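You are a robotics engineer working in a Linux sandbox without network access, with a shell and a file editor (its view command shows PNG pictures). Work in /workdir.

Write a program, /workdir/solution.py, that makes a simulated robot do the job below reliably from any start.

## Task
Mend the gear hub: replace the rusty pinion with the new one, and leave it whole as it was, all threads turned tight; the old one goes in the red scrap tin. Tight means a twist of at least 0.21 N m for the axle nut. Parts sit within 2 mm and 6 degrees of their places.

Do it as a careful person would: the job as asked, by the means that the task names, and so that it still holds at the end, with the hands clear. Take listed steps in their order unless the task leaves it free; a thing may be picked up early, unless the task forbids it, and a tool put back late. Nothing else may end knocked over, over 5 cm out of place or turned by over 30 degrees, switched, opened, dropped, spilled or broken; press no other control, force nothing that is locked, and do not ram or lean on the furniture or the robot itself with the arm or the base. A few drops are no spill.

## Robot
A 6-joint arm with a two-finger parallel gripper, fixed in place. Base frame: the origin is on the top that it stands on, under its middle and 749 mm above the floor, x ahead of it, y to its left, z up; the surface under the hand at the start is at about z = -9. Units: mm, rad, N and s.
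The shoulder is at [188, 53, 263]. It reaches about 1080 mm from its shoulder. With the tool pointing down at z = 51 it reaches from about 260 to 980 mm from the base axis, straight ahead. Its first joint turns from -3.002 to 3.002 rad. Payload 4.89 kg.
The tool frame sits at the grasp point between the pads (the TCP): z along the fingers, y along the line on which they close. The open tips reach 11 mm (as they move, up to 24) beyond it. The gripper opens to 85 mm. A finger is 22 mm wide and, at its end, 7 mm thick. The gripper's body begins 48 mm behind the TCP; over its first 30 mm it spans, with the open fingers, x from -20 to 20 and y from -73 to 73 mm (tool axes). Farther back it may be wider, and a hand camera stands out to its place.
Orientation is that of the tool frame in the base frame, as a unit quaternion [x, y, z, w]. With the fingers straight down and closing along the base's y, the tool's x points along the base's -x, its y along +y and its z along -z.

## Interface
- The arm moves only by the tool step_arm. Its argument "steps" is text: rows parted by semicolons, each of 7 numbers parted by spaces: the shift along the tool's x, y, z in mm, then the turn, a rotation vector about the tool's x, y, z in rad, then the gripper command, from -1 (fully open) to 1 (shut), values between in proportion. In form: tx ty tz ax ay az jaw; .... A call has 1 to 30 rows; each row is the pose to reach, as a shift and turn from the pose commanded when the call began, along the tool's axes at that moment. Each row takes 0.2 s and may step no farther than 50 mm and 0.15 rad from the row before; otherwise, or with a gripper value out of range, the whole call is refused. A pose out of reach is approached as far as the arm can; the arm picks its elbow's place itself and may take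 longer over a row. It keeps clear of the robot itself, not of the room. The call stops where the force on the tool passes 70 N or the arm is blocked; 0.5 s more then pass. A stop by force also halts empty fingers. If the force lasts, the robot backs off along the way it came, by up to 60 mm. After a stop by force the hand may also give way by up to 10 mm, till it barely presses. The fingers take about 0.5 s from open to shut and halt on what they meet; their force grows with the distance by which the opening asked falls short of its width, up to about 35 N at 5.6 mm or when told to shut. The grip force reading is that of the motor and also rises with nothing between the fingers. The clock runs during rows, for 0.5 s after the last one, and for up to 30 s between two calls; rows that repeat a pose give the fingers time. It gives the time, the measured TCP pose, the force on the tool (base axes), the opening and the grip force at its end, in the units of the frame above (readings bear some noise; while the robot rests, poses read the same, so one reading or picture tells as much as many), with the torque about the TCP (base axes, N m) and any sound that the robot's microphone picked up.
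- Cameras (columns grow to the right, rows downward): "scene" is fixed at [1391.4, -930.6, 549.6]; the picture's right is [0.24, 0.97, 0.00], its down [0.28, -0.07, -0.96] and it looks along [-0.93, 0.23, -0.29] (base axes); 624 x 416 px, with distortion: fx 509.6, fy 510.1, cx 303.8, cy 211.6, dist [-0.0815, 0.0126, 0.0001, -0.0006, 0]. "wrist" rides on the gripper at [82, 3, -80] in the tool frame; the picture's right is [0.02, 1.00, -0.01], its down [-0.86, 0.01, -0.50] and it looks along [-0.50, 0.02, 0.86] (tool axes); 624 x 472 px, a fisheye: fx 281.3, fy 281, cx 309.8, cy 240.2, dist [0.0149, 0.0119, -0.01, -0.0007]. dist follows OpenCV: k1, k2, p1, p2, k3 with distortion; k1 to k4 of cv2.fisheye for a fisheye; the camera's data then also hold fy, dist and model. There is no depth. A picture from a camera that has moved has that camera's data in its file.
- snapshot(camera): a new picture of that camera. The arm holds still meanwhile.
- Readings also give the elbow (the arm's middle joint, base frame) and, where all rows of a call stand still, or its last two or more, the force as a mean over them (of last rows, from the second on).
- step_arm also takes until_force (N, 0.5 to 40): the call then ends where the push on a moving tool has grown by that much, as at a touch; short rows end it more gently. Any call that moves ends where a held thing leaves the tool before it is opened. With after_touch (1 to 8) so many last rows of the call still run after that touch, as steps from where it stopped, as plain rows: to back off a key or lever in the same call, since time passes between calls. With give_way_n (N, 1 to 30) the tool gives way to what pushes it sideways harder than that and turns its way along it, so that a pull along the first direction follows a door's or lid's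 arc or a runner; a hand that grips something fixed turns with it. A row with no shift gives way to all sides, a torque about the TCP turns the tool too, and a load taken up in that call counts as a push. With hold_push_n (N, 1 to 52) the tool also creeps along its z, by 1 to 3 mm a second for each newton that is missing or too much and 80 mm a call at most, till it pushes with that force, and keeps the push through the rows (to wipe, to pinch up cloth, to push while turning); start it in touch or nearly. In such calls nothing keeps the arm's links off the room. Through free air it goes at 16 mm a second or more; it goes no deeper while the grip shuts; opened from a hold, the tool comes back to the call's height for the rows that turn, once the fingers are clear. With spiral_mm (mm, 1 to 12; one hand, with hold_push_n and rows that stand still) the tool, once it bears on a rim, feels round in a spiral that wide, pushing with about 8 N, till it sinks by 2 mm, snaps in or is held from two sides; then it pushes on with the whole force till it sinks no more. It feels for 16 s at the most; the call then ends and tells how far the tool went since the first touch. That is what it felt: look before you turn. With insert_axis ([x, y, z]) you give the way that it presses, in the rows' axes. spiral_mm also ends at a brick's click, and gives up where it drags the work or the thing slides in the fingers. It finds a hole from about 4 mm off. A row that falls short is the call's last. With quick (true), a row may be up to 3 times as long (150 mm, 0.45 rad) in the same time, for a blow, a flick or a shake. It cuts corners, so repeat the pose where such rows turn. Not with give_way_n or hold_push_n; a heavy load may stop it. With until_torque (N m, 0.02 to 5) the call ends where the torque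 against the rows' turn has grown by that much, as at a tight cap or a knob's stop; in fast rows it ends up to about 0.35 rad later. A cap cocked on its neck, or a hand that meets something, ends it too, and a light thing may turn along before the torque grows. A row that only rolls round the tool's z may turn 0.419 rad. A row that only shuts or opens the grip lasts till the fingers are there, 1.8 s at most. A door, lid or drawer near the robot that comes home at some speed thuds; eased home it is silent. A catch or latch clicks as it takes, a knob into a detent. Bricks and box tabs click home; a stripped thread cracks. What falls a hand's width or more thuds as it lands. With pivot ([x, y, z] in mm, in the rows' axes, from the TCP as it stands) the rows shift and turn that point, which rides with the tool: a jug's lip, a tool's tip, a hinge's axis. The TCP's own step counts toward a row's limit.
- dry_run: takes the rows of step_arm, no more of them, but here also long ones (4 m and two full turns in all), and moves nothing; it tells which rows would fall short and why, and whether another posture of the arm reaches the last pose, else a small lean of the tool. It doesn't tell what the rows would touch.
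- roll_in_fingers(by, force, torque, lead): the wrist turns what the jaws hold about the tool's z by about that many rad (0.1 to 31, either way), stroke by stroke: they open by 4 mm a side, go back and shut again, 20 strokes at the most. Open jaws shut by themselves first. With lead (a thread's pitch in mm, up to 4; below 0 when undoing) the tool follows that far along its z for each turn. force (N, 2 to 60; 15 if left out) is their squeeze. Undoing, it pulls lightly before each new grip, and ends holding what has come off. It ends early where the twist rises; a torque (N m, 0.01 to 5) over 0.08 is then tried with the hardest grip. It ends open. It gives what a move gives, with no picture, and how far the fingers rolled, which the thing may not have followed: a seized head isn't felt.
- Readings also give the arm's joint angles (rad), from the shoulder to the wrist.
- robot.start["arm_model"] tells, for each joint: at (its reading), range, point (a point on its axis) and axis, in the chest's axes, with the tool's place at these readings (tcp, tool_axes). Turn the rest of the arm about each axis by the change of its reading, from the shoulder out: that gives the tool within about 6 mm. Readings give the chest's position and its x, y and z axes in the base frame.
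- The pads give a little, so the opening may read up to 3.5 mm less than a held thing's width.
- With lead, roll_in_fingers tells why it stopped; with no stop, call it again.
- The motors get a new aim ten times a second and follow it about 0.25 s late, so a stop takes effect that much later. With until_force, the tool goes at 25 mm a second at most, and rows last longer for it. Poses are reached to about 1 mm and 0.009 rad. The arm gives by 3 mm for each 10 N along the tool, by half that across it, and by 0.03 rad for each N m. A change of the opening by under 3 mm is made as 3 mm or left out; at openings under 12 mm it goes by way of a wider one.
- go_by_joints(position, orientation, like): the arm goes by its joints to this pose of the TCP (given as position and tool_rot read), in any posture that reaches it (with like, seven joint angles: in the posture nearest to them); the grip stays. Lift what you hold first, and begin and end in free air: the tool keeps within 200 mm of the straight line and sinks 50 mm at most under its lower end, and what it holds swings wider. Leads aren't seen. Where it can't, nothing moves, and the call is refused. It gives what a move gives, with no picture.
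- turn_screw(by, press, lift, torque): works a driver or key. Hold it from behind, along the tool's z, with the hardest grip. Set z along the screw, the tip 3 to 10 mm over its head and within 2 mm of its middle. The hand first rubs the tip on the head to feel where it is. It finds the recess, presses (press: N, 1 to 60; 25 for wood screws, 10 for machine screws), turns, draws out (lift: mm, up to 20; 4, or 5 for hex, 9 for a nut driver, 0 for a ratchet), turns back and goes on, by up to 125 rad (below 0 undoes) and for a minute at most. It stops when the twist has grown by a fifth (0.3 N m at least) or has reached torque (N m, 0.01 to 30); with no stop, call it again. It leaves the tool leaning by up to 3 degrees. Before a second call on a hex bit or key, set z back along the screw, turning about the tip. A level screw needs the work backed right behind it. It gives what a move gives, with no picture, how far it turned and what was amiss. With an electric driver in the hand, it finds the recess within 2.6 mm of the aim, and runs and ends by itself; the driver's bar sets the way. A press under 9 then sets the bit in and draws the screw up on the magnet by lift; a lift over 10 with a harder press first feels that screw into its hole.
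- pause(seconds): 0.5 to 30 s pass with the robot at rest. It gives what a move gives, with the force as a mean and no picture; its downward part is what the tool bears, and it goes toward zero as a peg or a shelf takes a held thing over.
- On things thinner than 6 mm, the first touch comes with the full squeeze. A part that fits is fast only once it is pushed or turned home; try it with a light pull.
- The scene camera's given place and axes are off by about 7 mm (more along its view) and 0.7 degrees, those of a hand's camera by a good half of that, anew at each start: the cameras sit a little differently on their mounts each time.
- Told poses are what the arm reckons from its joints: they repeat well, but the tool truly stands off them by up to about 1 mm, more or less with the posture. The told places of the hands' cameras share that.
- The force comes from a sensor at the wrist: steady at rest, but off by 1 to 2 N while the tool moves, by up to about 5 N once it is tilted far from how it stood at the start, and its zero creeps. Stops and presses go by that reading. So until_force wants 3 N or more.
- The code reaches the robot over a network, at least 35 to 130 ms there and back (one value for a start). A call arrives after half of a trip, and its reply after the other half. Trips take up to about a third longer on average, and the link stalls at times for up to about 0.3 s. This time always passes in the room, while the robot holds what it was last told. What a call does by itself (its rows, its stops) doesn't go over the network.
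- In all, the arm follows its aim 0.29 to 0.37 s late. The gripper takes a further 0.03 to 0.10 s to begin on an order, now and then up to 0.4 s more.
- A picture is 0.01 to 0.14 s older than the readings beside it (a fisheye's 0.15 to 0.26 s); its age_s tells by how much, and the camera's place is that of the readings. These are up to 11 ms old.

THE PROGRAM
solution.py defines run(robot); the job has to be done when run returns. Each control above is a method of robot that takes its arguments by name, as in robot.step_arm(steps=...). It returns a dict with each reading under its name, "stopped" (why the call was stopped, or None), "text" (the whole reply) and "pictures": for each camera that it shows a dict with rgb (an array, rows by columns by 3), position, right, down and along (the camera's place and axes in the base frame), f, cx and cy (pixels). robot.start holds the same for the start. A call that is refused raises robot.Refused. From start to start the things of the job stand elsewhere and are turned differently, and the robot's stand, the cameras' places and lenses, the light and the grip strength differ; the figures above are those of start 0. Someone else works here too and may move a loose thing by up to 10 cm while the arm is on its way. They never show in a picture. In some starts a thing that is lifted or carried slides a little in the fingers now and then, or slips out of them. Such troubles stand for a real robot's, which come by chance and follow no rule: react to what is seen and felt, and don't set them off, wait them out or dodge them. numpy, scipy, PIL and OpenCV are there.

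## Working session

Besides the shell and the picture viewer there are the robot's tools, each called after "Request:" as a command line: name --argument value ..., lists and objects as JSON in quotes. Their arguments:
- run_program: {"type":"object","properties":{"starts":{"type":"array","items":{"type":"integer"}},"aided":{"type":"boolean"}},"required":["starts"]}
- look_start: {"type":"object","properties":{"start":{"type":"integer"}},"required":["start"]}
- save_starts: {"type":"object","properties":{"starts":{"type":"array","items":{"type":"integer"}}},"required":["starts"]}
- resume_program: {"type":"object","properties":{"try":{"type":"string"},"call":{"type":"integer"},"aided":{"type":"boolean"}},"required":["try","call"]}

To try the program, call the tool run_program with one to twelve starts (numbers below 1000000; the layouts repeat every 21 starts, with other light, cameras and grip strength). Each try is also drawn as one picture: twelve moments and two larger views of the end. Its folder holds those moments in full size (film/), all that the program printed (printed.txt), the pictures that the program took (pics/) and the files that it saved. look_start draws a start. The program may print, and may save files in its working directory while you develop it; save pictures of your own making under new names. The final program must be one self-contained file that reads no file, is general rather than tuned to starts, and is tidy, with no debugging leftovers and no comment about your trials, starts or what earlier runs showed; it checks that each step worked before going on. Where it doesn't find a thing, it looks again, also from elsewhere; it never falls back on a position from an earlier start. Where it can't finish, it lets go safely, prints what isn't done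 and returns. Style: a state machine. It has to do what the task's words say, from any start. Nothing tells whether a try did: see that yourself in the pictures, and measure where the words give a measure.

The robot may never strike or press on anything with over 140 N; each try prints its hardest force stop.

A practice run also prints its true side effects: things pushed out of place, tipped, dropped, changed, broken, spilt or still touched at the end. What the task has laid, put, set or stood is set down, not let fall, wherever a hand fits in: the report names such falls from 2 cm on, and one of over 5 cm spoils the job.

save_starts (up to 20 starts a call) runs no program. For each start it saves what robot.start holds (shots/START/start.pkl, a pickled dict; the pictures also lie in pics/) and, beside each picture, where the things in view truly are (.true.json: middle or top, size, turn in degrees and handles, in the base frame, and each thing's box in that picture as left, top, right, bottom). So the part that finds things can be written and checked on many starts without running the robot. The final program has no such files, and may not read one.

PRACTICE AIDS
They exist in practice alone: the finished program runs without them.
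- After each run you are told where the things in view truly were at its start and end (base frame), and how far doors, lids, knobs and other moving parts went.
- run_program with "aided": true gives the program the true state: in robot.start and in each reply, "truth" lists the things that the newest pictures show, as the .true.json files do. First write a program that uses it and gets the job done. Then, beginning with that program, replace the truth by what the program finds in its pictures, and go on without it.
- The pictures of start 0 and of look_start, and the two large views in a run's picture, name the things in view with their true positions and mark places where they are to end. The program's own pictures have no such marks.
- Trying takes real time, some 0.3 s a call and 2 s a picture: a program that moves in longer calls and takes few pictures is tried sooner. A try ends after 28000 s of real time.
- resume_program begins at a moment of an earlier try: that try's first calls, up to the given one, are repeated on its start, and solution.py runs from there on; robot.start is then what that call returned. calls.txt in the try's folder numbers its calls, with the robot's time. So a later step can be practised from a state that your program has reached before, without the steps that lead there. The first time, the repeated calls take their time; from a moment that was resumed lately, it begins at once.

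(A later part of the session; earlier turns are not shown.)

```bash
cd /workdir && cat src/g_pilot.py src/z_dev.py
```

```text
HEADINGS = np.arange(12) * math.pi / 6
FLIPS = (1, -1)


class Pilot:
    """Chooses among poses and takes the arm there, clear of everything."""

    def __init__(self, arm):
        self.arm = arm
        self.world = Surroundings()
        self.load = []
        self.eye = arm.pose.R.T @ (arm.robot.start["pictures"]["wrist"]["position"] - arm.pose.p)

    def room(self, poses, ignoring=()):
        return min(self.world.room(joints_of(pose), ignoring, self.load) for pose in poses)

    def ranked(self, options, ignoring=()):
        """Of options (penalty, poses), the lists of poses that are clear, the best first."""
        rated = []
        for penalty, poses in options:
            room = self.room(poses, ignoring)
            effort = 3 * abs(joints_of(poses[0])[5] - self.arm.roll) + 70 * (poses[0].flip != self.arm.pose.flip)
            if room > 4:
                rated.append((penalty + effort - 2 * min(room, 30), poses))
        if not rated:
            raise Trouble("no clear pose reaches the place")
        return [poses for _, poses in sorted(rated, key=lambda r: r[0])]

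    def route(self, start, goal):
        """The lowest clear way, if need be farther out from the column."""
        wanted = min(14, self.room([start, goal]) - 3)
        for rise, out in sorted(product((0, 40, 90, 150, 220, 300), (0, 60, 130)), key=sum):
            z = max(start.p[2], goal.p[2]) + rise
            stops = [start]
            for end in (start, goal):
                away = at_height(end.p - COLUMN, 0)
                stops.append(end._replace(p=at_height(end.p + out * away / np.linalg.norm(away), z)))
            poses = [pose for a, b in zip(stops, stops[1:] + [goal])
                     if not (np.allclose(a.p, b.p) and np.allclose(a.R, b.R)) for pose in sweep(a, b)] or [goal]
            if self.room(poses) >= wanted:
                return poses
        raise Trouble("no clear way leads to the place")

    def travel(self, goal):
        if goal.flip != self.arm.pose.flip:
            self.swing_wrist(goal)
        self.arm.go(self.route(self.arm.aim, goal))

    def swing_wrist(self, goal):
        """Bend the wrist to its other side, at a place with room for the swing."""
        swings = []
        for radius, azimuth, z, q6 in product((330, 400), np.arange(-1.5, 1.6, 0.25), (200, 235), (-1.57, 1.57)):
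            before = with_roll(at_height(COLUMN + radius * unit(azimuth), z), -UP, q6, -goal.flip)
            way = np.linspace(joints_of(before), joints_of(before._replace(flip=goal.flip)), 13)
            rooms = [self.world.room(q, (), self.load) for q in way]
            if min(rooms) > 12:
                swings.append((min(rooms[2:-2] + [90]) - 0.1 * apart(before.p, self.arm.pose.p), before))
        if not swings:
            raise Trouble("no room to swing the wrist over")
        before = max(swings, key=lambda s: s[0])[1]
        self.travel(before)
        self.arm.swing(before._replace(flip=goal.flip))

    def approach(self, options, ignoring=()):
        """Of options (penalty, [hover, goal]), go to the hover of the best; give its goal."""
        for hover, goal in self.ranked(options, ignoring)[:4]:
            self.travel(hover)
            if self.arm.reaches(line(hover, goal.p - hover.p, 25)):
                return goal
        raise Trouble("the arm can't reach the place")

    def views(self, point, distances):
        """Pictures of a point from above, one for each distance, each from another side."""
        used = []
        for distance in distances:
            options = []
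            for flip, heading, lean, farther in product(FLIPS, HEADINGS, (0, -0.35, -0.7), (0, 30, 65)):
                R = facing(heading, lean)
                sight = R @ [-0.05, 0, 1] * (distance + farther)
                hidden = max(0, 30 - to_stand(np.linspace(point - sight, point, 12)).min())
                stale = sum(30 * max(0, 1 - abs(wrap(heading - h)) / 2) for h in used)
                options.append((2 * hidden + stale - 70 * lean + farther / 4, [Pose(point - sight - R @ self.eye, R, flip)]))
            pose = self.ranked(options)[0][0]
            used.append(heading_of(pose.R))
            self.travel(pose)
            yield self.arm.picture()

    def look_round(self, middle, heights):
        """Pictures all round from above middle, one at each of the heights."""
        rolls = (np.arange(len(heights)) - (len(heights) - 1) / 2) * 2 * math.pi / len(heights)
        pictures = []
        for z, q6 in zip(heights, rolls * (1 if self.arm.roll < 0 else -1)):
            self.travel(with_roll(at_height(middle, z), -UP, q6, 1))
            pictures.append(self.arm.picture())
        return pictures




import pickle, traceback
np.set_printoptions(suppress=True, precision=2, linewidth=220)
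DEV = dict(pics=[], state='', truth={}, seen=[], n=0)
NAMES = {'nut': 'axle nut', 'sprocket': 'sprocket', 'carrier': 'sprocket carrier', 'shell': 'hub shell', 'gear ring': 'gear ring', 'rusty pinion': 'rusty pinion', 'new pinion': 'new pinion'}
def dev_move(a, n, options):
    r = a.reply
    o = options if isinstance(options, str) else ','.join(k[:7] + '=%s' % v for k, v in options.items() if k != 'insert_axis')
    print('    . %.0f n%d %s p%s e%s h%.0f F%s T%s w%s q6 %.2f %s' % (r['clock'], n, o, a.pose.p, (a.pose.p - a.aim.p).round(1), math.degrees(wrap(heading_of(a.pose.R))), r['wrist_force'], r['torque'][2], r['width'], a.roll, (r['stopped'] or '')[:60] + (' SHORT ' + r['text'][r['text'].find('out of reach'):][:200] if 'out of reach' in r['text'] else '')), *[l for l in r['text'].split('\n') if l.startswith(('sound', 'heard', 'the tool went'))])
def dev_picture(a, picture, reply):
    t = reply.get('truth') or []
    if isinstance(t, dict): t = t.get('things', t)
    t = {x['name']: x for x in t}
    DEV['truth'] = t
    DEV['pics'].append(dict(state=DEV['state'], cam={k: v for k, v in picture.lens.items() if k != 'rgb'}, png=cv2.imencode('.png', picture.lens['rgb'])[1], hand=tuple(a.pose), w=a.width, mount=a.mount.copy(), truth=t))
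    job = DEV['job']
    if job.hold:
        DEV['pics'][-1]['held'] = (job.part.name, job.held_foot())
        x = t.get(NAMES[job.part.name])
        if x: print('  true in hand', a.pose.R.T @ (at_height(x['centre'], x['foot_top_z'][0]) - job.held_foot()), 'tilt', x['tilt'], 'yaw', x['yaw'])
def dev_state(job, state):
    DEV['job'] = job
    DEV['state'] = state.__name__ + (' ' + job.part.name if job.plan else '')
    print('==', DEV['state'])
def dev_seen(job, picture, rims, foot, seen):
    DEV['seen'].append((len(DEV['pics']) - 1, [tuple(r) for r in rims], foot.copy(), tuple(seen)))
    near = [(apart(x['centre'], seen.foot), n, x) for n, x in DEV['truth'].items() if 'centre' in x and 'yaw' in x]
    near = [(n, (seen.foot - at_height(x['centre'], x['foot_top_z'][0])).round(1).tolist(), x['yaw'], x['tilt']) for d, n, x in near if d < 8 and abs(x['foot_top_z'][0] - seen.foot[2]) < 6]
    print('  seen %.2f' % seen.score, 'moved', (seen.foot - foot)[:2], 'phase %.1f' % math.degrees(seen.phase), 'pic', len(DEV['pics']) - 1, near)
def run(robot):
    job = Job(robot)
    try:
        job.run()
    except Exception:
        print(traceback.format_exc())
    pickle.dump(dict(pics=DEV['pics'], seen=DEV['seen'], scale=job.scale, hub=job.hub, grey=job.grey), open('dev.pkl', 'wb'))
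```

```bash
cd /workdir && cat src/h_job.py
```

```text
# Nominal sizes in mm, to be multiplied by the measured scale. seat: the height of the part's foot over
# the table when fitted; mouth: that at which it can first touch on its way there. The others count from
# its foot: tips, where the fingertips grip width; ledge, the face under the opened fingertips.
Kind = namedtuple("Kind", "seat mouth height radius width tips ledge rims")
NUT = Kind(101, 121, 12.3, 15.5, 29.4, 3.5, 0, [Rim(12.3, 15.17), Rim(12.3, 4.7)])
SPROCKET = Kind(90, 103, 11, 35, 33.6, 4.7, 3, [Rim(3, 33, 18, 2.4), Rim(11, 11)])
CARRIER = Kind(75, 121, 26, 22, 20.4, 17, 15, [Rim(15, 21.7), Rim(26, 10.2), Rim(26, 5)])
SHELL = Kind(30, 66, 52, 45, 44.8, 40, 35, [Rim(33, 44.7), Rim(52, 15.2), Rim(52, 22)])
RING = Kind(37, 106, 37, 33.5, 28.8, 26, 23, [Rim(23, 32.7), Rim(37, 14.3), Rim(37, 5)])
PINION = Kind(37, 53, 16, 10, 19.4, 4.5, 0, [Rim(16, 9.2, 12, 1.0), Rim(16, 3.0)])
BARE_PLATE = [Rim(37, 32.5), Rim(30, 39.5)]
AXLE_TOP, SEAT_CIRCLE = 121.0, 19.8
FLOORS = {"green": 4.0, "red": 3.5, "blue": 14.0}

PINION_LEAN = 0.19  # keeps the gripper's body off the axle
PITCH, STROKE, TIGHT = 1.0, 5.8, 0.34
SURE = 0.38


class Part:
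    """One loose part: its sizes, where it stands and how it is turned."""

    def __init__(self, name, kind, scale, on_hub=True):
        self.name, self.kind, self.on_hub = name, kind, on_hub
        self.size = Kind(*scale * np.array(kind[:-1]), kind.rims)
        self.period = 2 * math.pi / max(1, kind.rims[0].teeth)
        self.rest = self.size.seat
        self.foot = None
        self.turn = self.home = 0.0


# How a part sits in the hand: its foot in the tool's frame, the lean of the tool
# at which it is upright, and its turn less the tool's heading.
Hold = namedtuple("Hold", "foot lean turn")


class Job:
    """The state machine: each state is a method that returns the next one."""

    def __init__(self, robot):
        self.robot = robot
        self.arm = Arm(robot)
        self.pilot = Pilot(self.arm)
        self.posts = self.pilot.world.posts
        self.hub = self.scale = self.grey = self.bare = self.tin = self.tray = None
        self.nut_top = self.seat_angle = self.hold = None
        self.survey, self.stack, self.plan = [], [], []
        self.setbacks = 0

    def run(self):
        state = self.find_hub
        while state:
            dev_state(self, state)  #DEV
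            try:
                state = state()
            except (Trouble, self.robot.Refused) as trouble:
                print(f"{state.__name__}: {trouble}")
                self.setbacks += 1
                if self.setbacks > 8:
                    state = self.give_up
                else:
                    state = self.search if isinstance(trouble, Slipped) else self.back_off

    @property
    def part(self):
        return self.plan[0][0]

    def step_done(self):
        self.plan.pop(0)
        self.setbacks = 0
        return self.locate if self.plan else self.leave

    # States: getting to know the place

    def find_hub(self):
        arm, pilot = self.arm, self.pilot
        arm.open(85)
        pictures = pilot.look_round(arm.aim.p, [360] * 3)
        self.nut_top = find_nut(pictures, arm.pose.p, 750)
        if self.nut_top is None:
            scene = Picture(self.robot.snapshot(camera="scene")["pictures"]["scene"])
            self.nut_top = find_nut([scene], COLUMN, 950)
        if self.nut_top is None:
            pilot.travel(with_roll(at_height(COLUMN + 420 * unit(self.setbacks % 3 - 1), 380), -UP, 0, 1))
            raise Trouble("the hub isn't in sight")
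        return self.look_over_table

    def look_over_table(self):
        self.survey = self.pilot.look_round(self.nut_top, [350, 400] * 4)
        self.nut_top = find_nut(self.survey, self.nut_top, 200)
        if self.nut_top is None or apart(self.nut_top, self.arm.pose.p) > 45:
            raise Trouble("the hub isn't under the hand")
        self.grey = np.median(mosaic(self.survey, level_grid(at_height(self.nut_top, 0), 220, 10)), axis=(0, 1))
        return self.measure_hub

    def measure_hub(self):
        """Calibrate the camera on the nut's top, and feel how high the nut and the axle are."""
        arm = self.arm
        arm.open(60)
        close = self.pilot.look_round(self.nut_top, [self.nut_top[2] + 58] * 3)
        arm.shift(-75 * arm.aim.R[:, 0])
        found = calibrate(self.survey + close + [arm.picture()], NUT.rims[0], self.nut_top)
        if found is None:
            raise Trouble("the views of the nut don't agree")
        arm.mount, top, self.scale = found
        arm.open(0)
        arm.shift(top + 50 * UP - arm.aim.p)
        axle = self.feel(top + 7.5 * UP, 13)
        arm.open(14)
        nut = self.feel(at_height(top, axle - 7), 5)
        arm.mount[2] += top[2] - nut
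        self.hub = at_height(top, axle - AXLE_TOP * self.scale)
        self.nut_top = at_height(top, nut)
        print('hub', self.hub, 'scale', self.scale, 'nut', nut, 'mount', arm.mount)  #DEV
        self.rise()
        return self.make_plan

    def make_plan(self):
        survey = [picture.correct(self.arm.mount) for picture in self.survey]
        self.bare = bare_table(survey, self.hub)
        self.pilot.world.table = self.hub[2]
        self.pilot.world.fixed = obstacles(survey, self.hub)
        self.move_hub(self.hub)
        tin = find_tray(survey, self.hub + 18 * UP, 600, self.grey, "red", 0.25)
        dish = find_tray(survey, self.hub + 8 * UP, 600, self.grey, "green", 0.05)
        self.tin = self.seek_tray("red", 0.25, tin)
        self.stack = [Part(name, kind, self.scale) for name, kind in
                      (("nut", NUT), ("sprocket", SPROCKET), ("carrier", CARRIER), ("shell", SHELL), ("gear ring", RING))]
        self.stack[0].rest = self.nut_top[2] - self.hub[2] - self.stack[0].size.height
        old, new = Part("rusty pinion", PINION, self.scale), Part("new pinion", PINION, self.scale, on_hub=False)
        new.foot = self.seek_tray("green", 0.05, dish) + FLOORS["green"] * UP
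        self.reserve(new.foot, 125)
        self.plan = ([(part, "table") for part in self.stack] + [(old, "tin")]
                     + [(part, "hub") for part in [new] + self.stack[::-1]])
        return self.locate

    # States: taking a part

    def locate(self):
        part = self.part
        self.arm.open(self.gape())
        if not part.on_hub:
            self.see_loose()
        else:
            self.see_hub()
            part.foot = self.seat(part.rest)
        return self.grasp

    def grasp(self):
        arm, part = self.arm, self.part
        goal = self.pilot.approach(self.grasps(), (part.name, "hub" if apart(part.foot, self.hub) < 100 else None))
        back = (arm.aim.p - goal.p) / np.linalg.norm(arm.aim.p - goal.p)
        ready = shifted(goal, back * (part.size.height - part.size.tips + 6))
        touched = arm.probe(ready.p - arm.aim.p, 5, 8)
        if not touched:
            arm.settle(ready)
            touched = arm.probe(goal.p - ready.p, 2, 5)
        if touched:
            early = (arm.pose.p - goal.p) @ back
            if early > 6 and not (part.on_hub and part.size.ledge):
                raise Trouble(f"the fingers met something beside the {part.name}")
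            goal = shifted(goal, back * (early + 2))
            if part.size.ledge:
                part.foot[2] = goal.p[2] - tip_length(part.size.width) - 2 - part.size.ledge
        arm.settle(goal)
        arm.shut(part.size.width)
        self.take_hold()
        return self.unscrew if part.on_hub and part.kind is NUT else self.lift

    def unscrew(self):
        arm, part = self.arm, self.part
        for _ in range(14):
            self.regrip_nut(STROKE / 2)
            arm.go(self.stroke(-STROKE))
            gripped, unloaded = arm.pose.p[2], arm.lift
            part.rest = min(self.held_foot()[2] - self.hub[2], part.size.seat + 7)
            arm.shift(2.5 * UP, 1.3)
            if arm.pose.p[2] - gripped > 1.4 and unloaded - arm.lift < 3:
                return self.lift
            arm.shift(-2.5 * UP)
        raise Trouble("the nut doesn't come off")

    def lift(self):
        arm, (part, goal) = self.arm, self.plan[0]
        if not part.on_hub:
            arm.shift(-55 * arm.aim.R[:, 2], 12)
        elif arm.probe(6 * UP, 1.5, 12) or arm.probe(self.headway() * UP, 5, 20):
            arm.probe((part.foot[2] - self.held_foot()[2]) * UP, 2, 8)
            self.let_go()
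            raise Trouble(f"the {part.name} sticks on the hub")
        part.on_hub = False
        if goal == "tin":
            return self.scrap
        fit_to_mount = part.kind is not PINION or abs(abs(self.hold.lean) - PINION_LEAN) < 0.05
        return self.fit if goal == "hub" and fit_to_mount else self.park

    # States: putting it down

    def park(self):
        """Stand the part on a free piece of the table, for later or for a better grip."""
        part, goal = self.plan[0]
        spot = self.free_spot()
        picture = next(self.pilot.views(spot, [200]))
        around = level_grid(spot, part.size.radius + 15, 2)
        if any((tinted(picture.colours(around), self.grey, c) * picture.shows(around)).mean() > 0.03 for c in ("red", "green")):
            self.reserve(spot, 30)
            raise Trouble("something has been put on the free place")
        self.set_down(self.placings(spot, HEADINGS, [self.hold.lean]))
        self.posts[part.name] = (part.foot, part.size.radius, part.size.height)
        return self.step_done() if goal == "table" else self.locate

    def scrap(self):
        self.see_tin()
        self.set_down(self.placings(self.tin + FLOORS["red"] * UP, HEADINGS, [self.hold.lean, -0.2, -0.5]))
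        self.see_tin()
        if apart(self.part.foot, self.tin) > 35:
            raise Trouble("the rusty pinion isn't in the tin")
        self.posts["tin"] = (self.tin, 55, 30)
        return self.step_done()

    def fit(self):
        arm, part = self.arm, self.part
        if self.has_slid(self.see_hub()):
            raise Trouble(f"the {part.name} has slid in the fingers")
        goal = self.pilot.approach(self.fittings(), ["hub"])
        ready = shifted(goal, (part.size.mouth + 4 - part.rest) * UP)
        if not arm.probe(ready.p - arm.aim.p, 5, 6):
            arm.settle(ready)
        for _ in range(3):
            arm.probe((goal.p[2] - 3 - arm.pose.p[2]) * UP, 1.5, 4.5)
            if arm.pose.p[2] - goal.p[2] < 3:
                return self.tighten if part.kind is NUT else self.check_seat
            arm.follow([arm.aim] * 2, hold_push_n=8, spiral_mm=3.5, insert_axis=list(-arm.aim.R[2]))
        raise Trouble(f"the {part.name} doesn't go on")

    def check_seat(self):
        arm, part = self.arm, self.part
        self.let_go()
        part.on_hub = True
        if part.kind is PINION:
            self.rise()
            self.see_hub()
            seated = abs(wrap(part.turn - part.home, part.period)) < math.radians(4)
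        else:
            ledge = self.seat(part.size.seat + part.size.ledge)
            seated = self.feel(at_height(arm.aim.p, ledge[2]), 4) < ledge[2] + 1.5
            self.rise()
        if not seated:
            raise Trouble(f"the {part.name} doesn't sit right")
        return self.step_done()

    def tighten(self):
        arm, part = self.arm, self.part
        part.on_hub = True
        for _ in range(16):
            part.rest = max(self.held_foot()[2] - self.hub[2], part.size.seat)
            idle = self.regrip_nut(-STROKE / 2)
            arm.shift(-1.2 * UP)
            if arm.follow(self.stroke(STROKE), until_torque=0.1):
                while arm.twist - idle < TIGHT and arm.roll < STROKE / 2:
                    arm.go(self.stroke(0.07))
            if arm.twist - idle >= TIGHT:
                return self.check_nut
        raise Trouble("the nut doesn't get tight")

    def check_nut(self):
        part = self.part
        self.let_go()
        self.rise()
        self.arm.open(14)
        part.rest = self.feel(self.seat(part.size.seat + part.size.height), 8) - self.hub[2] - part.size.height
        self.rise()
        if part.rest > part.size.seat + 1.8:
            raise Trouble("the nut is tight, but not down")
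        return self.step_done()

    def leave(self):
        self.arm.shift(60 * UP)
        print("The hub is mended: new pinion in, nut tight, the rusty pinion in the tin.")

    # States: after trouble

    def back_off(self):
        if self.hold and self.part.on_hub:
            self.let_go()
        if self.plan and not self.hold:
            self.arm.open(self.gape())
        self.rise()
        if self.hold:
            return self.scrap if self.plan[0][1] == "tin" else self.park
        return self.locate if self.plan else None if self.stack else self.find_hub

    def search(self):
        """A part has slipped: it is back on the hub if it was over its seat and is seen there."""
        part = self.part
        self.let_go()
        over_seat = apart(part.foot, self.seat(0)) < 15
        part.foot[2] = self.hub[2]
        part.on_hub = False
        self.rise()
        if over_seat:
            picture = next(self.pilot.views(self.hub + 100 * UP, [150]))
            part.on_hub = match(picture, part.kind.rims[:1], self.seat(part.rest), 6, [self.scale]).score > SURE
        return self.locate

    def give_up(self):
        for last_act in (self.park if self.hold and not self.part.on_hub else None, self.let_go if self.hold else None, self.rise):
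            try:
                if last_act:
                    last_act()
            except (Trouble, self.robot.Refused) as trouble:
                print(trouble)
        print("Not done:", "; ".join(f"{part.name} to the {goal}" for part, goal in self.plan) or "the whole job")

    # Looking

    def move_hub(self, place):
        self.hub = at_height(place, self.hub[2])
        self.posts["hub"] = (self.hub, SHELL.radius * self.scale, AXLE_TOP * self.scale)
        self.reserve(self.hub, 105)

    def seat(self, height):
        """The point at this height over the table on the axis where the present part belongs."""
        aside = SEAT_CIRCLE * self.scale * unit(self.seat_angle) if self.part.kind is PINION else 0
        return self.hub + aside + height * UP

    def sight(self, rims, foot, height, taken=()):
        """Find a part near foot, looking from farther off if need be, and then see it from straight above."""
        for _ in range(3):
            for picture in self.pilot.views(at_height(foot, self.hub[2] + height), [150, 190, 250, 250, 250]):
                reach = 0.9 * (picture.place[2] - foot[2])
                seen = match(picture, rims, foot, reach, [self.scale], taken)
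                dev_seen(self, picture, rims, foot, seen)  #DEV
                if seen.score > SURE:
                    break
            else:
                break
            if apart(seen.foot, foot) < 15 and picture.place[2] - self.hub[2] - height < 240:
                return seen, picture
            foot = seen.foot
        raise Trouble("the thing looked for isn't in sight")

    def see_hub(self):
        """Find the hub's axis by its uppermost part; give the picture."""
        top = next((part for part in self.stack if part.on_hub), None)
        if top is None:
            seen, picture = self.sight(BARE_PLATE, self.hub, 100)
            self.move_hub(seen.foot)
            self.see_pinions(picture)
            return picture
        rims = [rim for rim in top.kind.rims if rim.radius > 8]
        seen, picture = self.sight(rims, self.hub + top.rest * UP, 100)
        self.move_hub(seen.foot)
        if top.kind is SPROCKET:
            top.turn = seen.phase
            top.home = seen.phase if top.foot is None else top.home
        return picture

    def see_pinions(self, picture):
        """Find the three seats; the first time, tell the rusty pinion by its colour."""
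        part, level = self.part, self.hub + PINION.seat * self.scale * UP
        if part.kind is not PINION:
            return
        first = match(picture, PINION.rims, level, 26, [self.scale], [(level, 14, 0)]).foot - level
        angles = math.atan2(first[1], first[0]) + np.arange(3) * 2 * math.pi / 3
        seats = [level + SEAT_CIRCLE * self.scale * unit(angle) for angle in angles]
        seen = [match(picture, PINION.rims, seat, 2, [self.scale]) for seat in seats]
        faces = np.array([[seat + part.size.height * UP + 5.5 * unit(h) for h in HEADINGS] for seat in seats])
        red, _, blue = np.median(picture.colours(faces), axis=1).T + 5
        print('seats', np.degrees(angles), [round(s.score, 2) for s in seen], [np.degrees(s.phase % part.period).round(1) for s in seen], [(s.foot - t)[:2] for s, t in zip(seen, seats)], red / blue)  #DEV
        if self.seat_angle is None:
            worn = np.argmax(red / blue)
            if (red / blue)[worn] < 1.25 * np.median(red / blue):
                raise Trouble("no pinion looks rusty")
        else:
            worn = np.argmin(abs(wrap(angles - self.seat_angle)))
        sound = seen[:worn] + seen[worn + 1:]
        if min(s.score for s in sound) < 0.25:
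            raise Trouble("the sound pinions aren't seen")
        opposite = level - (sound[0].foot + sound[1].foot) / 2
        across = sound[0].foot - sound[1].foot
        self.seat_angle = angles[worn] + wrap(math.atan2(across[0], -across[1]) - angles[worn], math.pi)
        part.home = sound[0].phase + wrap(sound[1].phase - sound[0].phase, part.period) / 2
        if part.on_hub:
            part.turn = seen[worn].phase
            if seen[worn].score < 0.25:
                raise Trouble(f"the {part.name} isn't seen on its seat")

    def see_loose(self):
        part = self.part
        others = [post for name, post in self.posts.items() if name != part.name]
        seen, picture = self.sight(part.kind.rims, part.foot, part.size.height + 15, others)
        around = np.array([[seen.foot + (part.size.radius + 6) * unit(h) for h in HEADINGS]])
        under = next((c for c in FLOORS if tinted(picture.colours(around), self.grey, c).mean() > 0.5), None)
        floor = self.hub[2] + FLOORS.get(under, 0)
        if abs(floor - seen.foot[2]) > 1:
            seen = match(picture, part.kind.rims, at_height(seen.foot, floor), 10, [self.scale])
        part.foot = seen.foot
        self.tray = find_tray([picture], part.foot + 8 * UP, 130, self.grey, under, 0.1) if under in ("green", "red") else None
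        self.posts[part.name] = (part.foot, part.size.radius, part.size.height)
        if part.kind.rims[0].teeth:
            part.turn = seen.phase

    def seek_tray(self, colour, least, corners=None):
        """The middle of the tin or the dish: from its corners, or else from a look all round the hub."""
        for heading in HEADINGS[::2]:
            if corners is not None:
                break
            place = self.hub + 240 * unit(heading)
            try:
                corners = find_tray(list(self.pilot.views(place, [320])), place + 12 * UP, 350, self.grey, colour, least)
            except Trouble as trouble:
                if isinstance(trouble, Slipped):
                    raise
        if corners is None:
            raise Trouble(f"nothing {colour} is in sight")
        return at_height(corners.mean(0), self.hub[2])

    def see_tin(self):
        for _ in range(3):
            for picture in self.pilot.views(self.tin, [250, 320, 320]):
                corners = find_tray([picture], self.tin + 25 * UP, 260, self.grey, "red", 0.25)
                if corners is not None:
                    break
            before, self.tin = self.tin, self.seek_tray("red", 0.25, corners)
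            if apart(before, self.tin) < 15:
                break
        self.reserve(self.tin, 75)

    def has_slid(self, picture):
        seen = match(picture, self.part.kind.rims, self.held_foot(), 8, [self.scale])
        print('in hand', self.part.name, round(seen.score, 2), self.arm.pose.R.T @ (seen.foot - self.held_foot()), np.degrees(wrap(seen.phase - self.hold.turn - heading_of(self.arm.pose.R), self.part.period)).round(1))  #DEV
        return apart(seen.foot, self.held_foot()) > 2.5

    # Choosing poses

    def reserve(self, place, radius):
        """Keep parts from being stood down around this place."""
        grid, free = self.bare
        np.minimum(free, np.linalg.norm((grid - place)[..., :2], axis=-1) - radius, out=free)

    def free_spot(self):
        grid, free = (a[::6, ::6] for a in self.bare)
        spare = free - self.part.size.radius - 20
        for foot, radius, _ in self.posts.values():
            spare = np.minimum(spare, np.linalg.norm((grid - foot)[..., :2], axis=-1) - radius - self.part.size.radius - 45)
        spots = grid[spare > 0]
        cost = np.linalg.norm(spots - self.hub, axis=1) - np.minimum(free[spare > 0], 80)
        for spot in spots[np.argsort(cost)]:
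            rooms = [self.pilot.room([Pose(spot + 28 * UP, facing(h), self.arm.pose.flip)]) for h in HEADINGS[::2]]
            if np.median(rooms) > 28:
                return spot
        raise Trouble("no free place on the table")

    def gape(self):
        return self.part.size.width + (8 if self.part.kind is PINION else 11)

    def grasps(self):
        """The ways to take the present part, as options for the pilot."""
        part = self.part
        if part.kind is not PINION:
            ways = [(0, heading, 0) for heading in HEADINGS]
        elif part.on_hub:
            ways = self.ways_to_seat(HEADINGS + self.seat_angle, [PINION_LEAN, -PINION_LEAN])
        else:
            aligned = HEADINGS + self.seat_angle + part.turn - part.home
            ways = [(0, heading, self.seat_lean()) for heading in aligned]
            ways += [(30 - 30 * lean, heading, lean) for heading in np.r_[aligned, aligned + math.pi / 12]
                     for lean in (-0.35, -0.55, -0.75, -0.9)]
        for (penalty, heading, lean), flip in product(ways, FLIPS):
            R = facing(heading, lean)
            tips = part.foot + UP * max(part.size.tips, 2.5 + 11 * abs(math.sin(lean))) - 6 * math.sin(lean) * unit(heading)
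            goal = Pose(tips - tip_length(part.size.width) * R[:, 2], R, flip)
            if part.on_hub:
                yield penalty, [shifted(goal, (self.clear_height() - tips[2]) * UP), goal]
                continue
            if self.tray is not None:
                corners = [tips + R @ [x, y * (self.gape() / 2 + 7), 0] for x in (-11, 11) for y in (-1, 1)]
                penalty += 8 * max(0, 6 - min(cv2.pointPolygonTest(self.tray, tuple(c[:2]), True) for c in corners))
            if part.period > math.pi:
                at_hub = Pose(self.hub + 120 * UP, facing(heading + part.home - part.turn), flip)
                penalty += 100 * (abs(joints_of(at_hub)[5]) > 2.7)
            yield penalty, [shifted(goal, -(part.size.height - part.size.tips + 45) * R[:, 2]), goal]

    def ways_to_seat(self, headings, leans):
        """Of these, (penalty, heading, lean) that tip the gripper away from the axle at the pinion's seat."""
        ways = [(abs(wrap(heading - self.seat_angle + math.pi * (lean < 0))), heading, lean)
                for heading, lean in product(headings, leans)]
        return [(60 * askew + 25 * (lean < 0), heading, lean) for askew, heading, lean in ways if askew < 0.28]

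    def seat_lean(self):
        """The lean with which the arm best gets at the pinion's seat."""
        ways = self.ways_to_seat(HEADINGS + self.seat_angle, [PINION_LEAN, -PINION_LEAN])
        place = self.seat(self.part.size.seat + 28)
        pose = self.pilot.ranked([(penalty, [Pose(place, facing(heading, lean), flip)])
                                  for (penalty, heading, lean), flip in product(ways, FLIPS)], ["hub"])[0][0]
        return math.asin(-pose.R[2, 0])

    def placings(self, foot, headings, leans):
        """The ways to bring the held part's foot to this place."""
        for heading, lean, flip in product(headings, leans, FLIPS):
            R = facing(heading, lean)
            goal = Pose(foot - R @ self.hold.foot, R, flip)
            yield 80 * abs(lean - self.hold.lean), [shifted(goal, 50 * UP), goal]

    def fittings(self):
        """The ways to bring the held part on its seat, turned as it was."""
        part, hold = self.part, self.hold
        headings = part.home - hold.turn + np.arange(0, 6.28, part.period)
        if part.kind is PINION:
            ways = self.ways_to_seat(headings, [hold.lean])
        else:
            ways = [(0, heading, hold.lean) for heading in (HEADINGS if part.kind is NUT else headings)]
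        seat = self.seat(part.rest)
        for penalty, heading, lean in ways:
            for _, (_, goal) in self.placings(seat, [heading], [lean]):
                yield penalty, [shifted(goal, (self.clear_height() - seat[2]) * UP), goal]

    # Handling

    def clear_height(self):
        return self.hub[2] + AXLE_TOP * self.scale + 18

    def held_foot(self):
        return self.arm.pose.p + self.arm.pose.R @ self.hold.foot

    def headway(self):
        """How far the hand has to rise to be clear of the table's things, or near the hub of its axle."""
        pose = self.arm.pose
        lowest = self.held_foot() if self.hold else pose.p + 24 * pose.R[:, 2]
        if self.hub is None:
            return 170 - lowest[2]
        return (self.clear_height() if apart(lowest, self.hub) < 100 else self.hub[2] + 70) - lowest[2]

    def rise(self):
        if self.headway() > 1 and self.arm.probe(self.headway() * UP, 5, 20) and self.hold:
            self.part.on_hub = apart(self.held_foot(), self.seat(0)) < 10
            self.let_go()
            raise Trouble(f"the {self.part.name} is caught")

    def feel(self, point, doubt):
        """The height of the face near this point, found with the fingertips."""
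        arm = self.arm
        above = arm.aim._replace(p=point + (doubt + tip_length(arm.opening)) * UP)
        if not arm.probe(above.p - arm.aim.p, 4, 5):
            arm.settle(above)
            if not arm.probe(-(2 * doubt + 2) * UP):
                raise Trouble("the fingers feel nothing where a face should be")
        height = arm.pose.p[2] - tip_length(arm.opening)
        print('felt', round(height - point[2], 2))  #DEV
        arm.shift(4 * UP)
        return height

    def take_hold(self):
        part, pose = self.part, self.arm.pose
        foot = pose.R.T @ (part.foot - pose.p) * [1, 0, 1]
        self.hold = Hold(foot, math.asin(-pose.R[2, 0]), part.turn - heading_of(pose.R))
        self.pilot.load = [foot + pose.R.T @ unit(h) * part.size.radius for h in HEADINGS[::2]]
        self.posts.pop(part.name, None)

    def let_go(self):
        part = self.part
        if self.hold:
            part.foot, part.turn = self.held_foot(), self.hold.turn + heading_of(self.arm.pose.R)
        self.hold, self.pilot.load = None, []
        self.arm.open(self.gape())

    def set_down(self, placings):
        arm = self.arm
        goal = self.pilot.approach(placings)
        if not arm.probe(goal.p + 10 * UP - arm.aim.p, 5, 6) and not arm.probe(-17 * UP, 1.2):
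            raise Trouble("nothing takes the part's weight")
        if arm.pose.p[2] - goal.p[2] > 15:
            raise Trouble("something is in the way")
        print('down', round(arm.pose.p[2] - goal.p[2], 2))  #DEV
        self.let_go()
        self.part.foot[2] = self.hub[2]
        arm.shift(self.headway() * UP)

    def stroke(self, angle):
        """Poses that turn the nut by this angle, above 0 down its thread."""
        shares = np.linspace(0, 1, math.ceil(abs(angle) / 0.41) + 1)[1:]
        return [shifted(rolled(self.arm.aim, angle * t), -UP * PITCH * angle * t / (2 * math.pi)) for t in shares]

    def regrip_nut(self, roll):
        """Let the nut go and take it again with the last joint at roll; give the twist read with open fingers."""
        arm, part = self.arm, self.part
        self.let_go()
        part.foot = self.seat(part.rest)
        goal = with_roll(part.foot + (part.size.tips + tip_length(part.size.width)) * UP, -UP, roll, arm.pose.flip)
        back = roll - joints_of(arm.aim)[5]
        arm.go([rolled(goal, -back)])
        arm.go([rolled(arm.aim, angle) for angle in np.linspace(0, back, math.ceil(abs(back) / 0.41) + 1)[1:]])
        arm.settle(goal)
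        idle = arm.twist
        arm.shut(part.size.width)
        self.take_hold()
        return idle


def run(robot):
    Job(robot).run()
```

```bash
cd /workdir && ls . src; cat src/build.sh; wc -l src/*; cat src/a_head.py src/b_kin.py src/f_arm.py
```

```text
.:
__pycache__
dev
pics
runs
shots
solution.py
src
start0

src:
a_head.py
b_kin.py
build.sh
c_pic.py
d_match.py
e_survey.py
f_arm.py
g_pilot.py
h_job.py
z_dev.py
#!/bin/bash
cd /workdir/src
F="a_head.py b_kin.py c_pic.py d_match.py e_survey.py f_arm.py g_pilot.py h_job.py"
if [ "$1" = dev ]; then shift; cat $F z_dev.py "$@" > ../solution.py; else cat $F | grep -v '#DEV' > ../solution.py; fi
python3 -m pyflakes ../solution.py 2>/dev/null; python3 -m py_compile ../solution.py; wc -l ../solution.py
   37 src/a_head.py
  139 src/b_kin.py
    5 src/build.sh
   69 src/c_pic.py
  102 src/d_match.py
  127 src/e_survey.py
  110 src/f_arm.py
   97 src/g_pilot.py
  602 src/h_job.py
   37 src/z_dev.py
 1325 total
import math
import time
from collections import namedtuple
from itertools import product

import cv2
import numpy as np
from scipy import ndimage
from scipy.optimize import least_squares, minimize
from scipy.spatial import KDTree
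from scipy.spatial.transform import Rotation

UP = np.array([0.0, 0.0, 1.0])


def unit(angle):
    return np.array([math.cos(angle), math.sin(angle), 0.0])


def wrap(angle, period=2 * math.pi):
    return (angle + period / 2) % period - period / 2


def at_height(point, z):
    return np.array([point[0], point[1], z], float)


def apart(a, b):
    """Distance between two points as seen from above."""
    return math.hypot(a[0] - b[0], a[1] - b[1])


def tip_length(opening):
    """How far the fingertips reach beyond the TCP at this opening."""
    return math.sqrt(57.5 ** 2 - (opening / 2 - 5.5) ** 2) - 33


Pose = namedtuple("Pose", "p R flip")  # flip: +1 or -1, the side to which the wrist is bent

COLUMN = np.array([60.0, 0.0, 263.0])
SIDE, UPPER_ARM, FOREARM, WRIST, HAND = 134.0, 425.0, 392.0, 100.0, 242.0
JOINT_RANGE = np.array([[-2.9, -1.6, 0.15, -1.12, -2.9, -3.1], [2.9, 1.9, 2.78, 4.7, 2.9, 3.1]])
STAND_PLATE = np.array([[-125.0, -206.0, 62.0], [141.0, 123.0, 100.0]])
STAND_POLE = np.array([-87.0, -168.0])
HAND_BALLS = np.array([[0, 0, -242, 60], [0, 0, -160, 48], [0, 0, -104, 58], [84, 3, -102, 26],
                       [0, 45, -62, 32], [0, -45, -62, 32], [0, 20, 7, 25], [0, -20, 7, 25.0]])


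def facing(heading, lean=0.0):
    """Tool down with the camera on the side of heading; a lean over 0 tips its rear that way."""
    return Rotation.from_euler("ZYX", [heading, lean, math.pi]).as_matrix()


def heading_of(R):
    return math.atan2(R[1, 1], R[0, 1]) + math.pi / 2


def shifted(pose, by):
    return pose._replace(p=pose.p + by)


def rolled(pose, angle):
    return pose._replace(R=pose.R @ Rotation.from_rotvec(angle * UP).as_matrix())


def wrist_frame(p, z, flip):
    """Joints 1 and 5, the wrist's middle from the column and the axis of joint 5."""
    middle = p - HAND * z - COLUMN
    q1 = math.atan2(middle[1], middle[0]) - math.asin(min(1, SIDE / math.hypot(*middle[:2])))
    left = unit(q1 + math.pi / 2)
    q5 = math.acos(z @ left) * flip
    return q1, q5, middle, np.cross(left, z) / math.sin(q5)


def with_roll(p, z, q6, flip):
    """The pose with this tool axis and this angle of the last joint."""
    x = wrist_frame(p, z, flip)[3]
    return rolled(Pose(p, np.column_stack([x, np.cross(z, x), z]), flip), q6)


def joints_of(pose):
    x, _, z = pose.R.T
    q1, q5, middle, axis = wrist_frame(pose.p, z, pose.flip)
    end = middle + WRIST * axis
    out, rise = end @ unit(q1), end[2]
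    bend = (out ** 2 + rise ** 2 - UPPER_ARM ** 2 - FOREARM ** 2) / (2 * UPPER_ARM * FOREARM)
    q3 = math.acos(max(-1, min(1, bend)))
    q2 = math.atan2(out, rise) - math.atan2(FOREARM * math.sin(q3), UPPER_ARM + FOREARM * math.cos(q3))
    q4 = wrap(q2 + q3 - math.atan2(axis[2], -axis @ unit(q1)) - 1.8) + 1.8
    return np.array([q1, q2, q3, q4, q5, math.atan2(x @ np.cross(z, axis), x @ axis)])


def skeleton(q):
    """The shoulder's axis, the elbow, the forearm's end and the tool's pose at these joints."""
    ahead, left = unit(q[0]), unit(q[0] + math.pi / 2)

    def pitched(angle):
        return ahead * math.sin(angle) + UP * math.cos(angle)

    elbow = COLUMN + UPPER_ARM * pitched(q[1])
    end = elbow + FOREARM * pitched(q[1] + q[2])
    axis = pitched(q[1] + q[2] - q[3] - math.pi / 2)
    z = left * math.cos(q[4]) + np.cross(axis, left) * math.sin(q[4])
    tool = Pose(end + SIDE * left - WRIST * axis + HAND * z,
                np.column_stack([axis, np.cross(z, axis), z]), np.sign(q[4]))
    return left, elbow, end, rolled(tool, q[5])


def to_segment(points, a, b):
    t = np.clip((points - a) @ (b - a) / ((b - a) @ (b - a)), 0, 1)
    return np.linalg.norm(points - a - np.outer(t, b - a), axis=1)


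def to_stand(points):
    """Distances to the robot's plate and column."""
    plate = np.linalg.norm(points - points.clip(*STAND_PLATE), axis=1)
    return np.minimum(plate, to_segment(points, at_height(COLUMN, 100), COLUMN + 8 * UP) - 78)


class Surroundings:
    """What the arm has to keep clear of."""

    def __init__(self):
        self.table = 0.0
        self.fixed = None
        self.posts = {}  # name: (foot, radius, height) of each upright thing on the table

    def room(self, q, ignoring=(), load=()):
        """The least clearance in mm at these joints; load holds points carried in the tool's frame."""
        left, elbow, end, tool = skeleton(q)
        hand, girth = tool.p + HAND_BALLS[:, :3] @ tool.R.T, HAND_BALLS[:, 3]
        forearm = np.linspace(elbow, end, 6)
        gaps = [400 * (q - JOINT_RANGE[0]), 400 * (JOINT_RANGE[1] - q),
                to_stand(hand) - girth, to_stand(end[None]) - 69,
                to_segment(hand, COLUMN, COLUMN + 142 * left) - 76 - girth,
                to_segment(hand, COLUMN + 138 * left, elbow + 138 * left) - 55 - girth,
                np.linalg.norm(hand[:, :2] - STAND_POLE, axis=1) - 50 - girth,
                np.linalg.norm(forearm[:, :2] - STAND_POLE, axis=1) - 86]
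        bulk = np.vstack([hand[:-2], forearm[3:], end + SIDE * left])
        size = np.r_[girth[:-2], 50, 50, 70, 70]
        gaps.append(bulk[:, 2] - size - self.table)
        tips = tool.p + np.vstack([[0, 25, 12], [0, -25, 12], *load]) @ tool.R.T
        bulk, size = np.vstack([bulk, tips]), np.r_[size, 12, 12, np.zeros(len(load))]
        if self.fixed is not None:
            gaps.append(self.fixed.query(bulk, distance_upper_bound=170)[0] - size - 15)
        for name, (foot, radius, height) in self.posts.items():
            if name not in ignoring:
                beside = np.linalg.norm((bulk - foot)[:, :2], axis=1) - radius
                above = bulk[:, 2] - foot[2] - height
                gaps.append(np.hypot(beside.clip(0), above.clip(0)) + np.maximum(beside, above).clip(None, 0) - size)
        return np.concatenate(gaps).min()


def sweep(start, goal):
    """Poses from start to goal, round the robot's column, each within a row of the one before."""
    def polar(pose):
        x, y, _ = pose.p - COLUMN
        return np.r_[math.hypot(x, y), math.atan2(y, x), pose.p[2], joints_of(pose)[5], pose.R[:, 2]]

    count = 1
    while True:
        poses = [with_roll(at_height(COLUMN + v[0] * unit(v[1]), v[2]), v[4:] / np.linalg.norm(v[4:]), v[3], goal.flip)
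                 for v in np.linspace(polar(start), polar(goal), count + 1)]
        excess = max(max(np.linalg.norm(a.p - b.p) / 35, Rotation.from_matrix(a.R.T @ b.R).magnitude() / 0.14)
                     for a, b in zip(poses, poses[1:]))
        if excess <= 1 or count > 300:
            return poses[1:]
        count = math.ceil(count * excess)


def line(start, by, step):
    """Poses along a straight shift, step mm apart at most."""
    count = max(1, math.ceil(np.linalg.norm(by) / step))
    return [shifted(start, by * (k + 1) / count) for k in range(count)]


class Trouble(Exception):
    """A step didn't work."""


class Slipped(Trouble):
    """The held part has left the fingers."""


class Arm:
    """The robot's controls, in terms of poses in the base frame."""

    def __init__(self, robot):
        self.robot = robot
        self.mount = np.zeros(6)
        self.least_width = None
        self.read(robot.start)
        self.aim, self.opening = self.pose, self.width

    def read(self, reply):
        self.pose = Pose(np.array(reply["position"], float), Rotation.from_quat(reply["tool_rot"]).as_matrix(),
                         np.sign(reply["joint angles"][5]))
        self.roll = reply["joint angles"][6]
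        self.lift = reply["wrist_force"][2]
        self.twist = reply["torque"][2]
        self.width = reply["width"]
        self.reply = reply  #DEV

    def rows(self, poses):
        """The poses as rows from the present aim; turns run on past half a circle."""
        rows, turn = [], np.zeros(3)
        for pose in poses:
            short = Rotation.from_matrix(self.aim.R.T @ pose.R).as_rotvec()
            long = short * (1 - 2 * math.pi / max(np.linalg.norm(short), 1e-12))
            turn = min(short, long, key=lambda v: np.linalg.norm(v - turn))
            row = [*self.aim.R.T @ (pose.p - self.aim.p), *turn, max(-1, 1 - self.opening / 42.5)]
            rows.append(" ".join(f"{v:.4f}" for v in row))
        return ";".join(rows)

    def reaches(self, poses):
        return not self.robot.dry_run(steps=self.rows(poses)).get("would fall short")

    def follow(self, poses, **options):
        """Go through the poses; tell whether something stopped the move."""
        for first in range(0, len(poses), 30):
            part = poses[first:first + 30]
            reply = self.robot.step_arm(steps=self.rows(part), **options)
            self.read(reply)
            short = "out of reach" in reply["text"]
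            stopped = bool(reply["stopped"])
            self.aim = self.pose if stopped or short or "hold_push_n" in options else part[-1]
            dev_move(self, len(part), options)  #DEV
            if self.least_width and (self.width < self.least_width or "left the tool" in (reply["stopped"] or "")):
                raise Slipped("the part left the fingers")
            if short:
                raise Trouble("a pose is out of reach")
            if stopped:
                return True
        return False

    def go(self, poses):
        if self.follow(poses):
            raise Trouble("the arm met something on its way")

    def shift(self, by, step=20):
        self.go(line(self.aim, by, step))

    def probe(self, by, step=1.0, force=4):
        """A slow shift that ends at a touch; tell whether it did."""
        return self.follow(line(self.aim, by, step), until_force=force)

    def settle(self, goal):
        """Trim the aim until the tool truly stands at goal."""
        for _ in range(3):
            miss, slant = goal.p - self.pose.p, goal.R @ self.pose.R.T
            if np.linalg.norm(miss) < 0.25 and Rotation.from_matrix(slant).magnitude() < 0.003:
                break
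            self.go([Pose(self.aim.p + miss, slant @ self.aim.R, goal.flip)])

    def open(self, width):
        self.least_width = None
        if abs(width - self.opening) > 0.5:
            self.opening = width
            self.go([self.aim])

    def shut(self, width):
        """Grip a thing of this width."""
        self.opening = 0
        self.go([self.aim])
        if abs(self.width - width) > 3.5:
            raise Trouble(f"the fingers closed to {self.width:.0f} mm, not to {width:.0f} mm")
        self.least_width = width - 7

    def swing(self, goal):
        """Change the arm's posture."""
        reply = self.robot.go_by_joints(position=list(goal.p), orientation=list(Rotation.from_matrix(goal.R).as_quat()),
                                        like=list(np.insert(joints_of(goal), 2, 0)))
        self.read(reply)
        self.aim = self.pose
        dev_move(self, 0, 'swing')  #DEV
        if self.pose.flip != goal.flip:
            raise Trouble("the wrist didn't swing over")

    def picture(self):
        time.sleep(0.3)
        reply = self.robot.snapshot(camera="wrist")
        picture = Picture(reply["pictures"]["wrist"], self.pose, self.width).correct(self.mount)
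        dev_picture(self, picture, reply)  #DEV
        return picture
```

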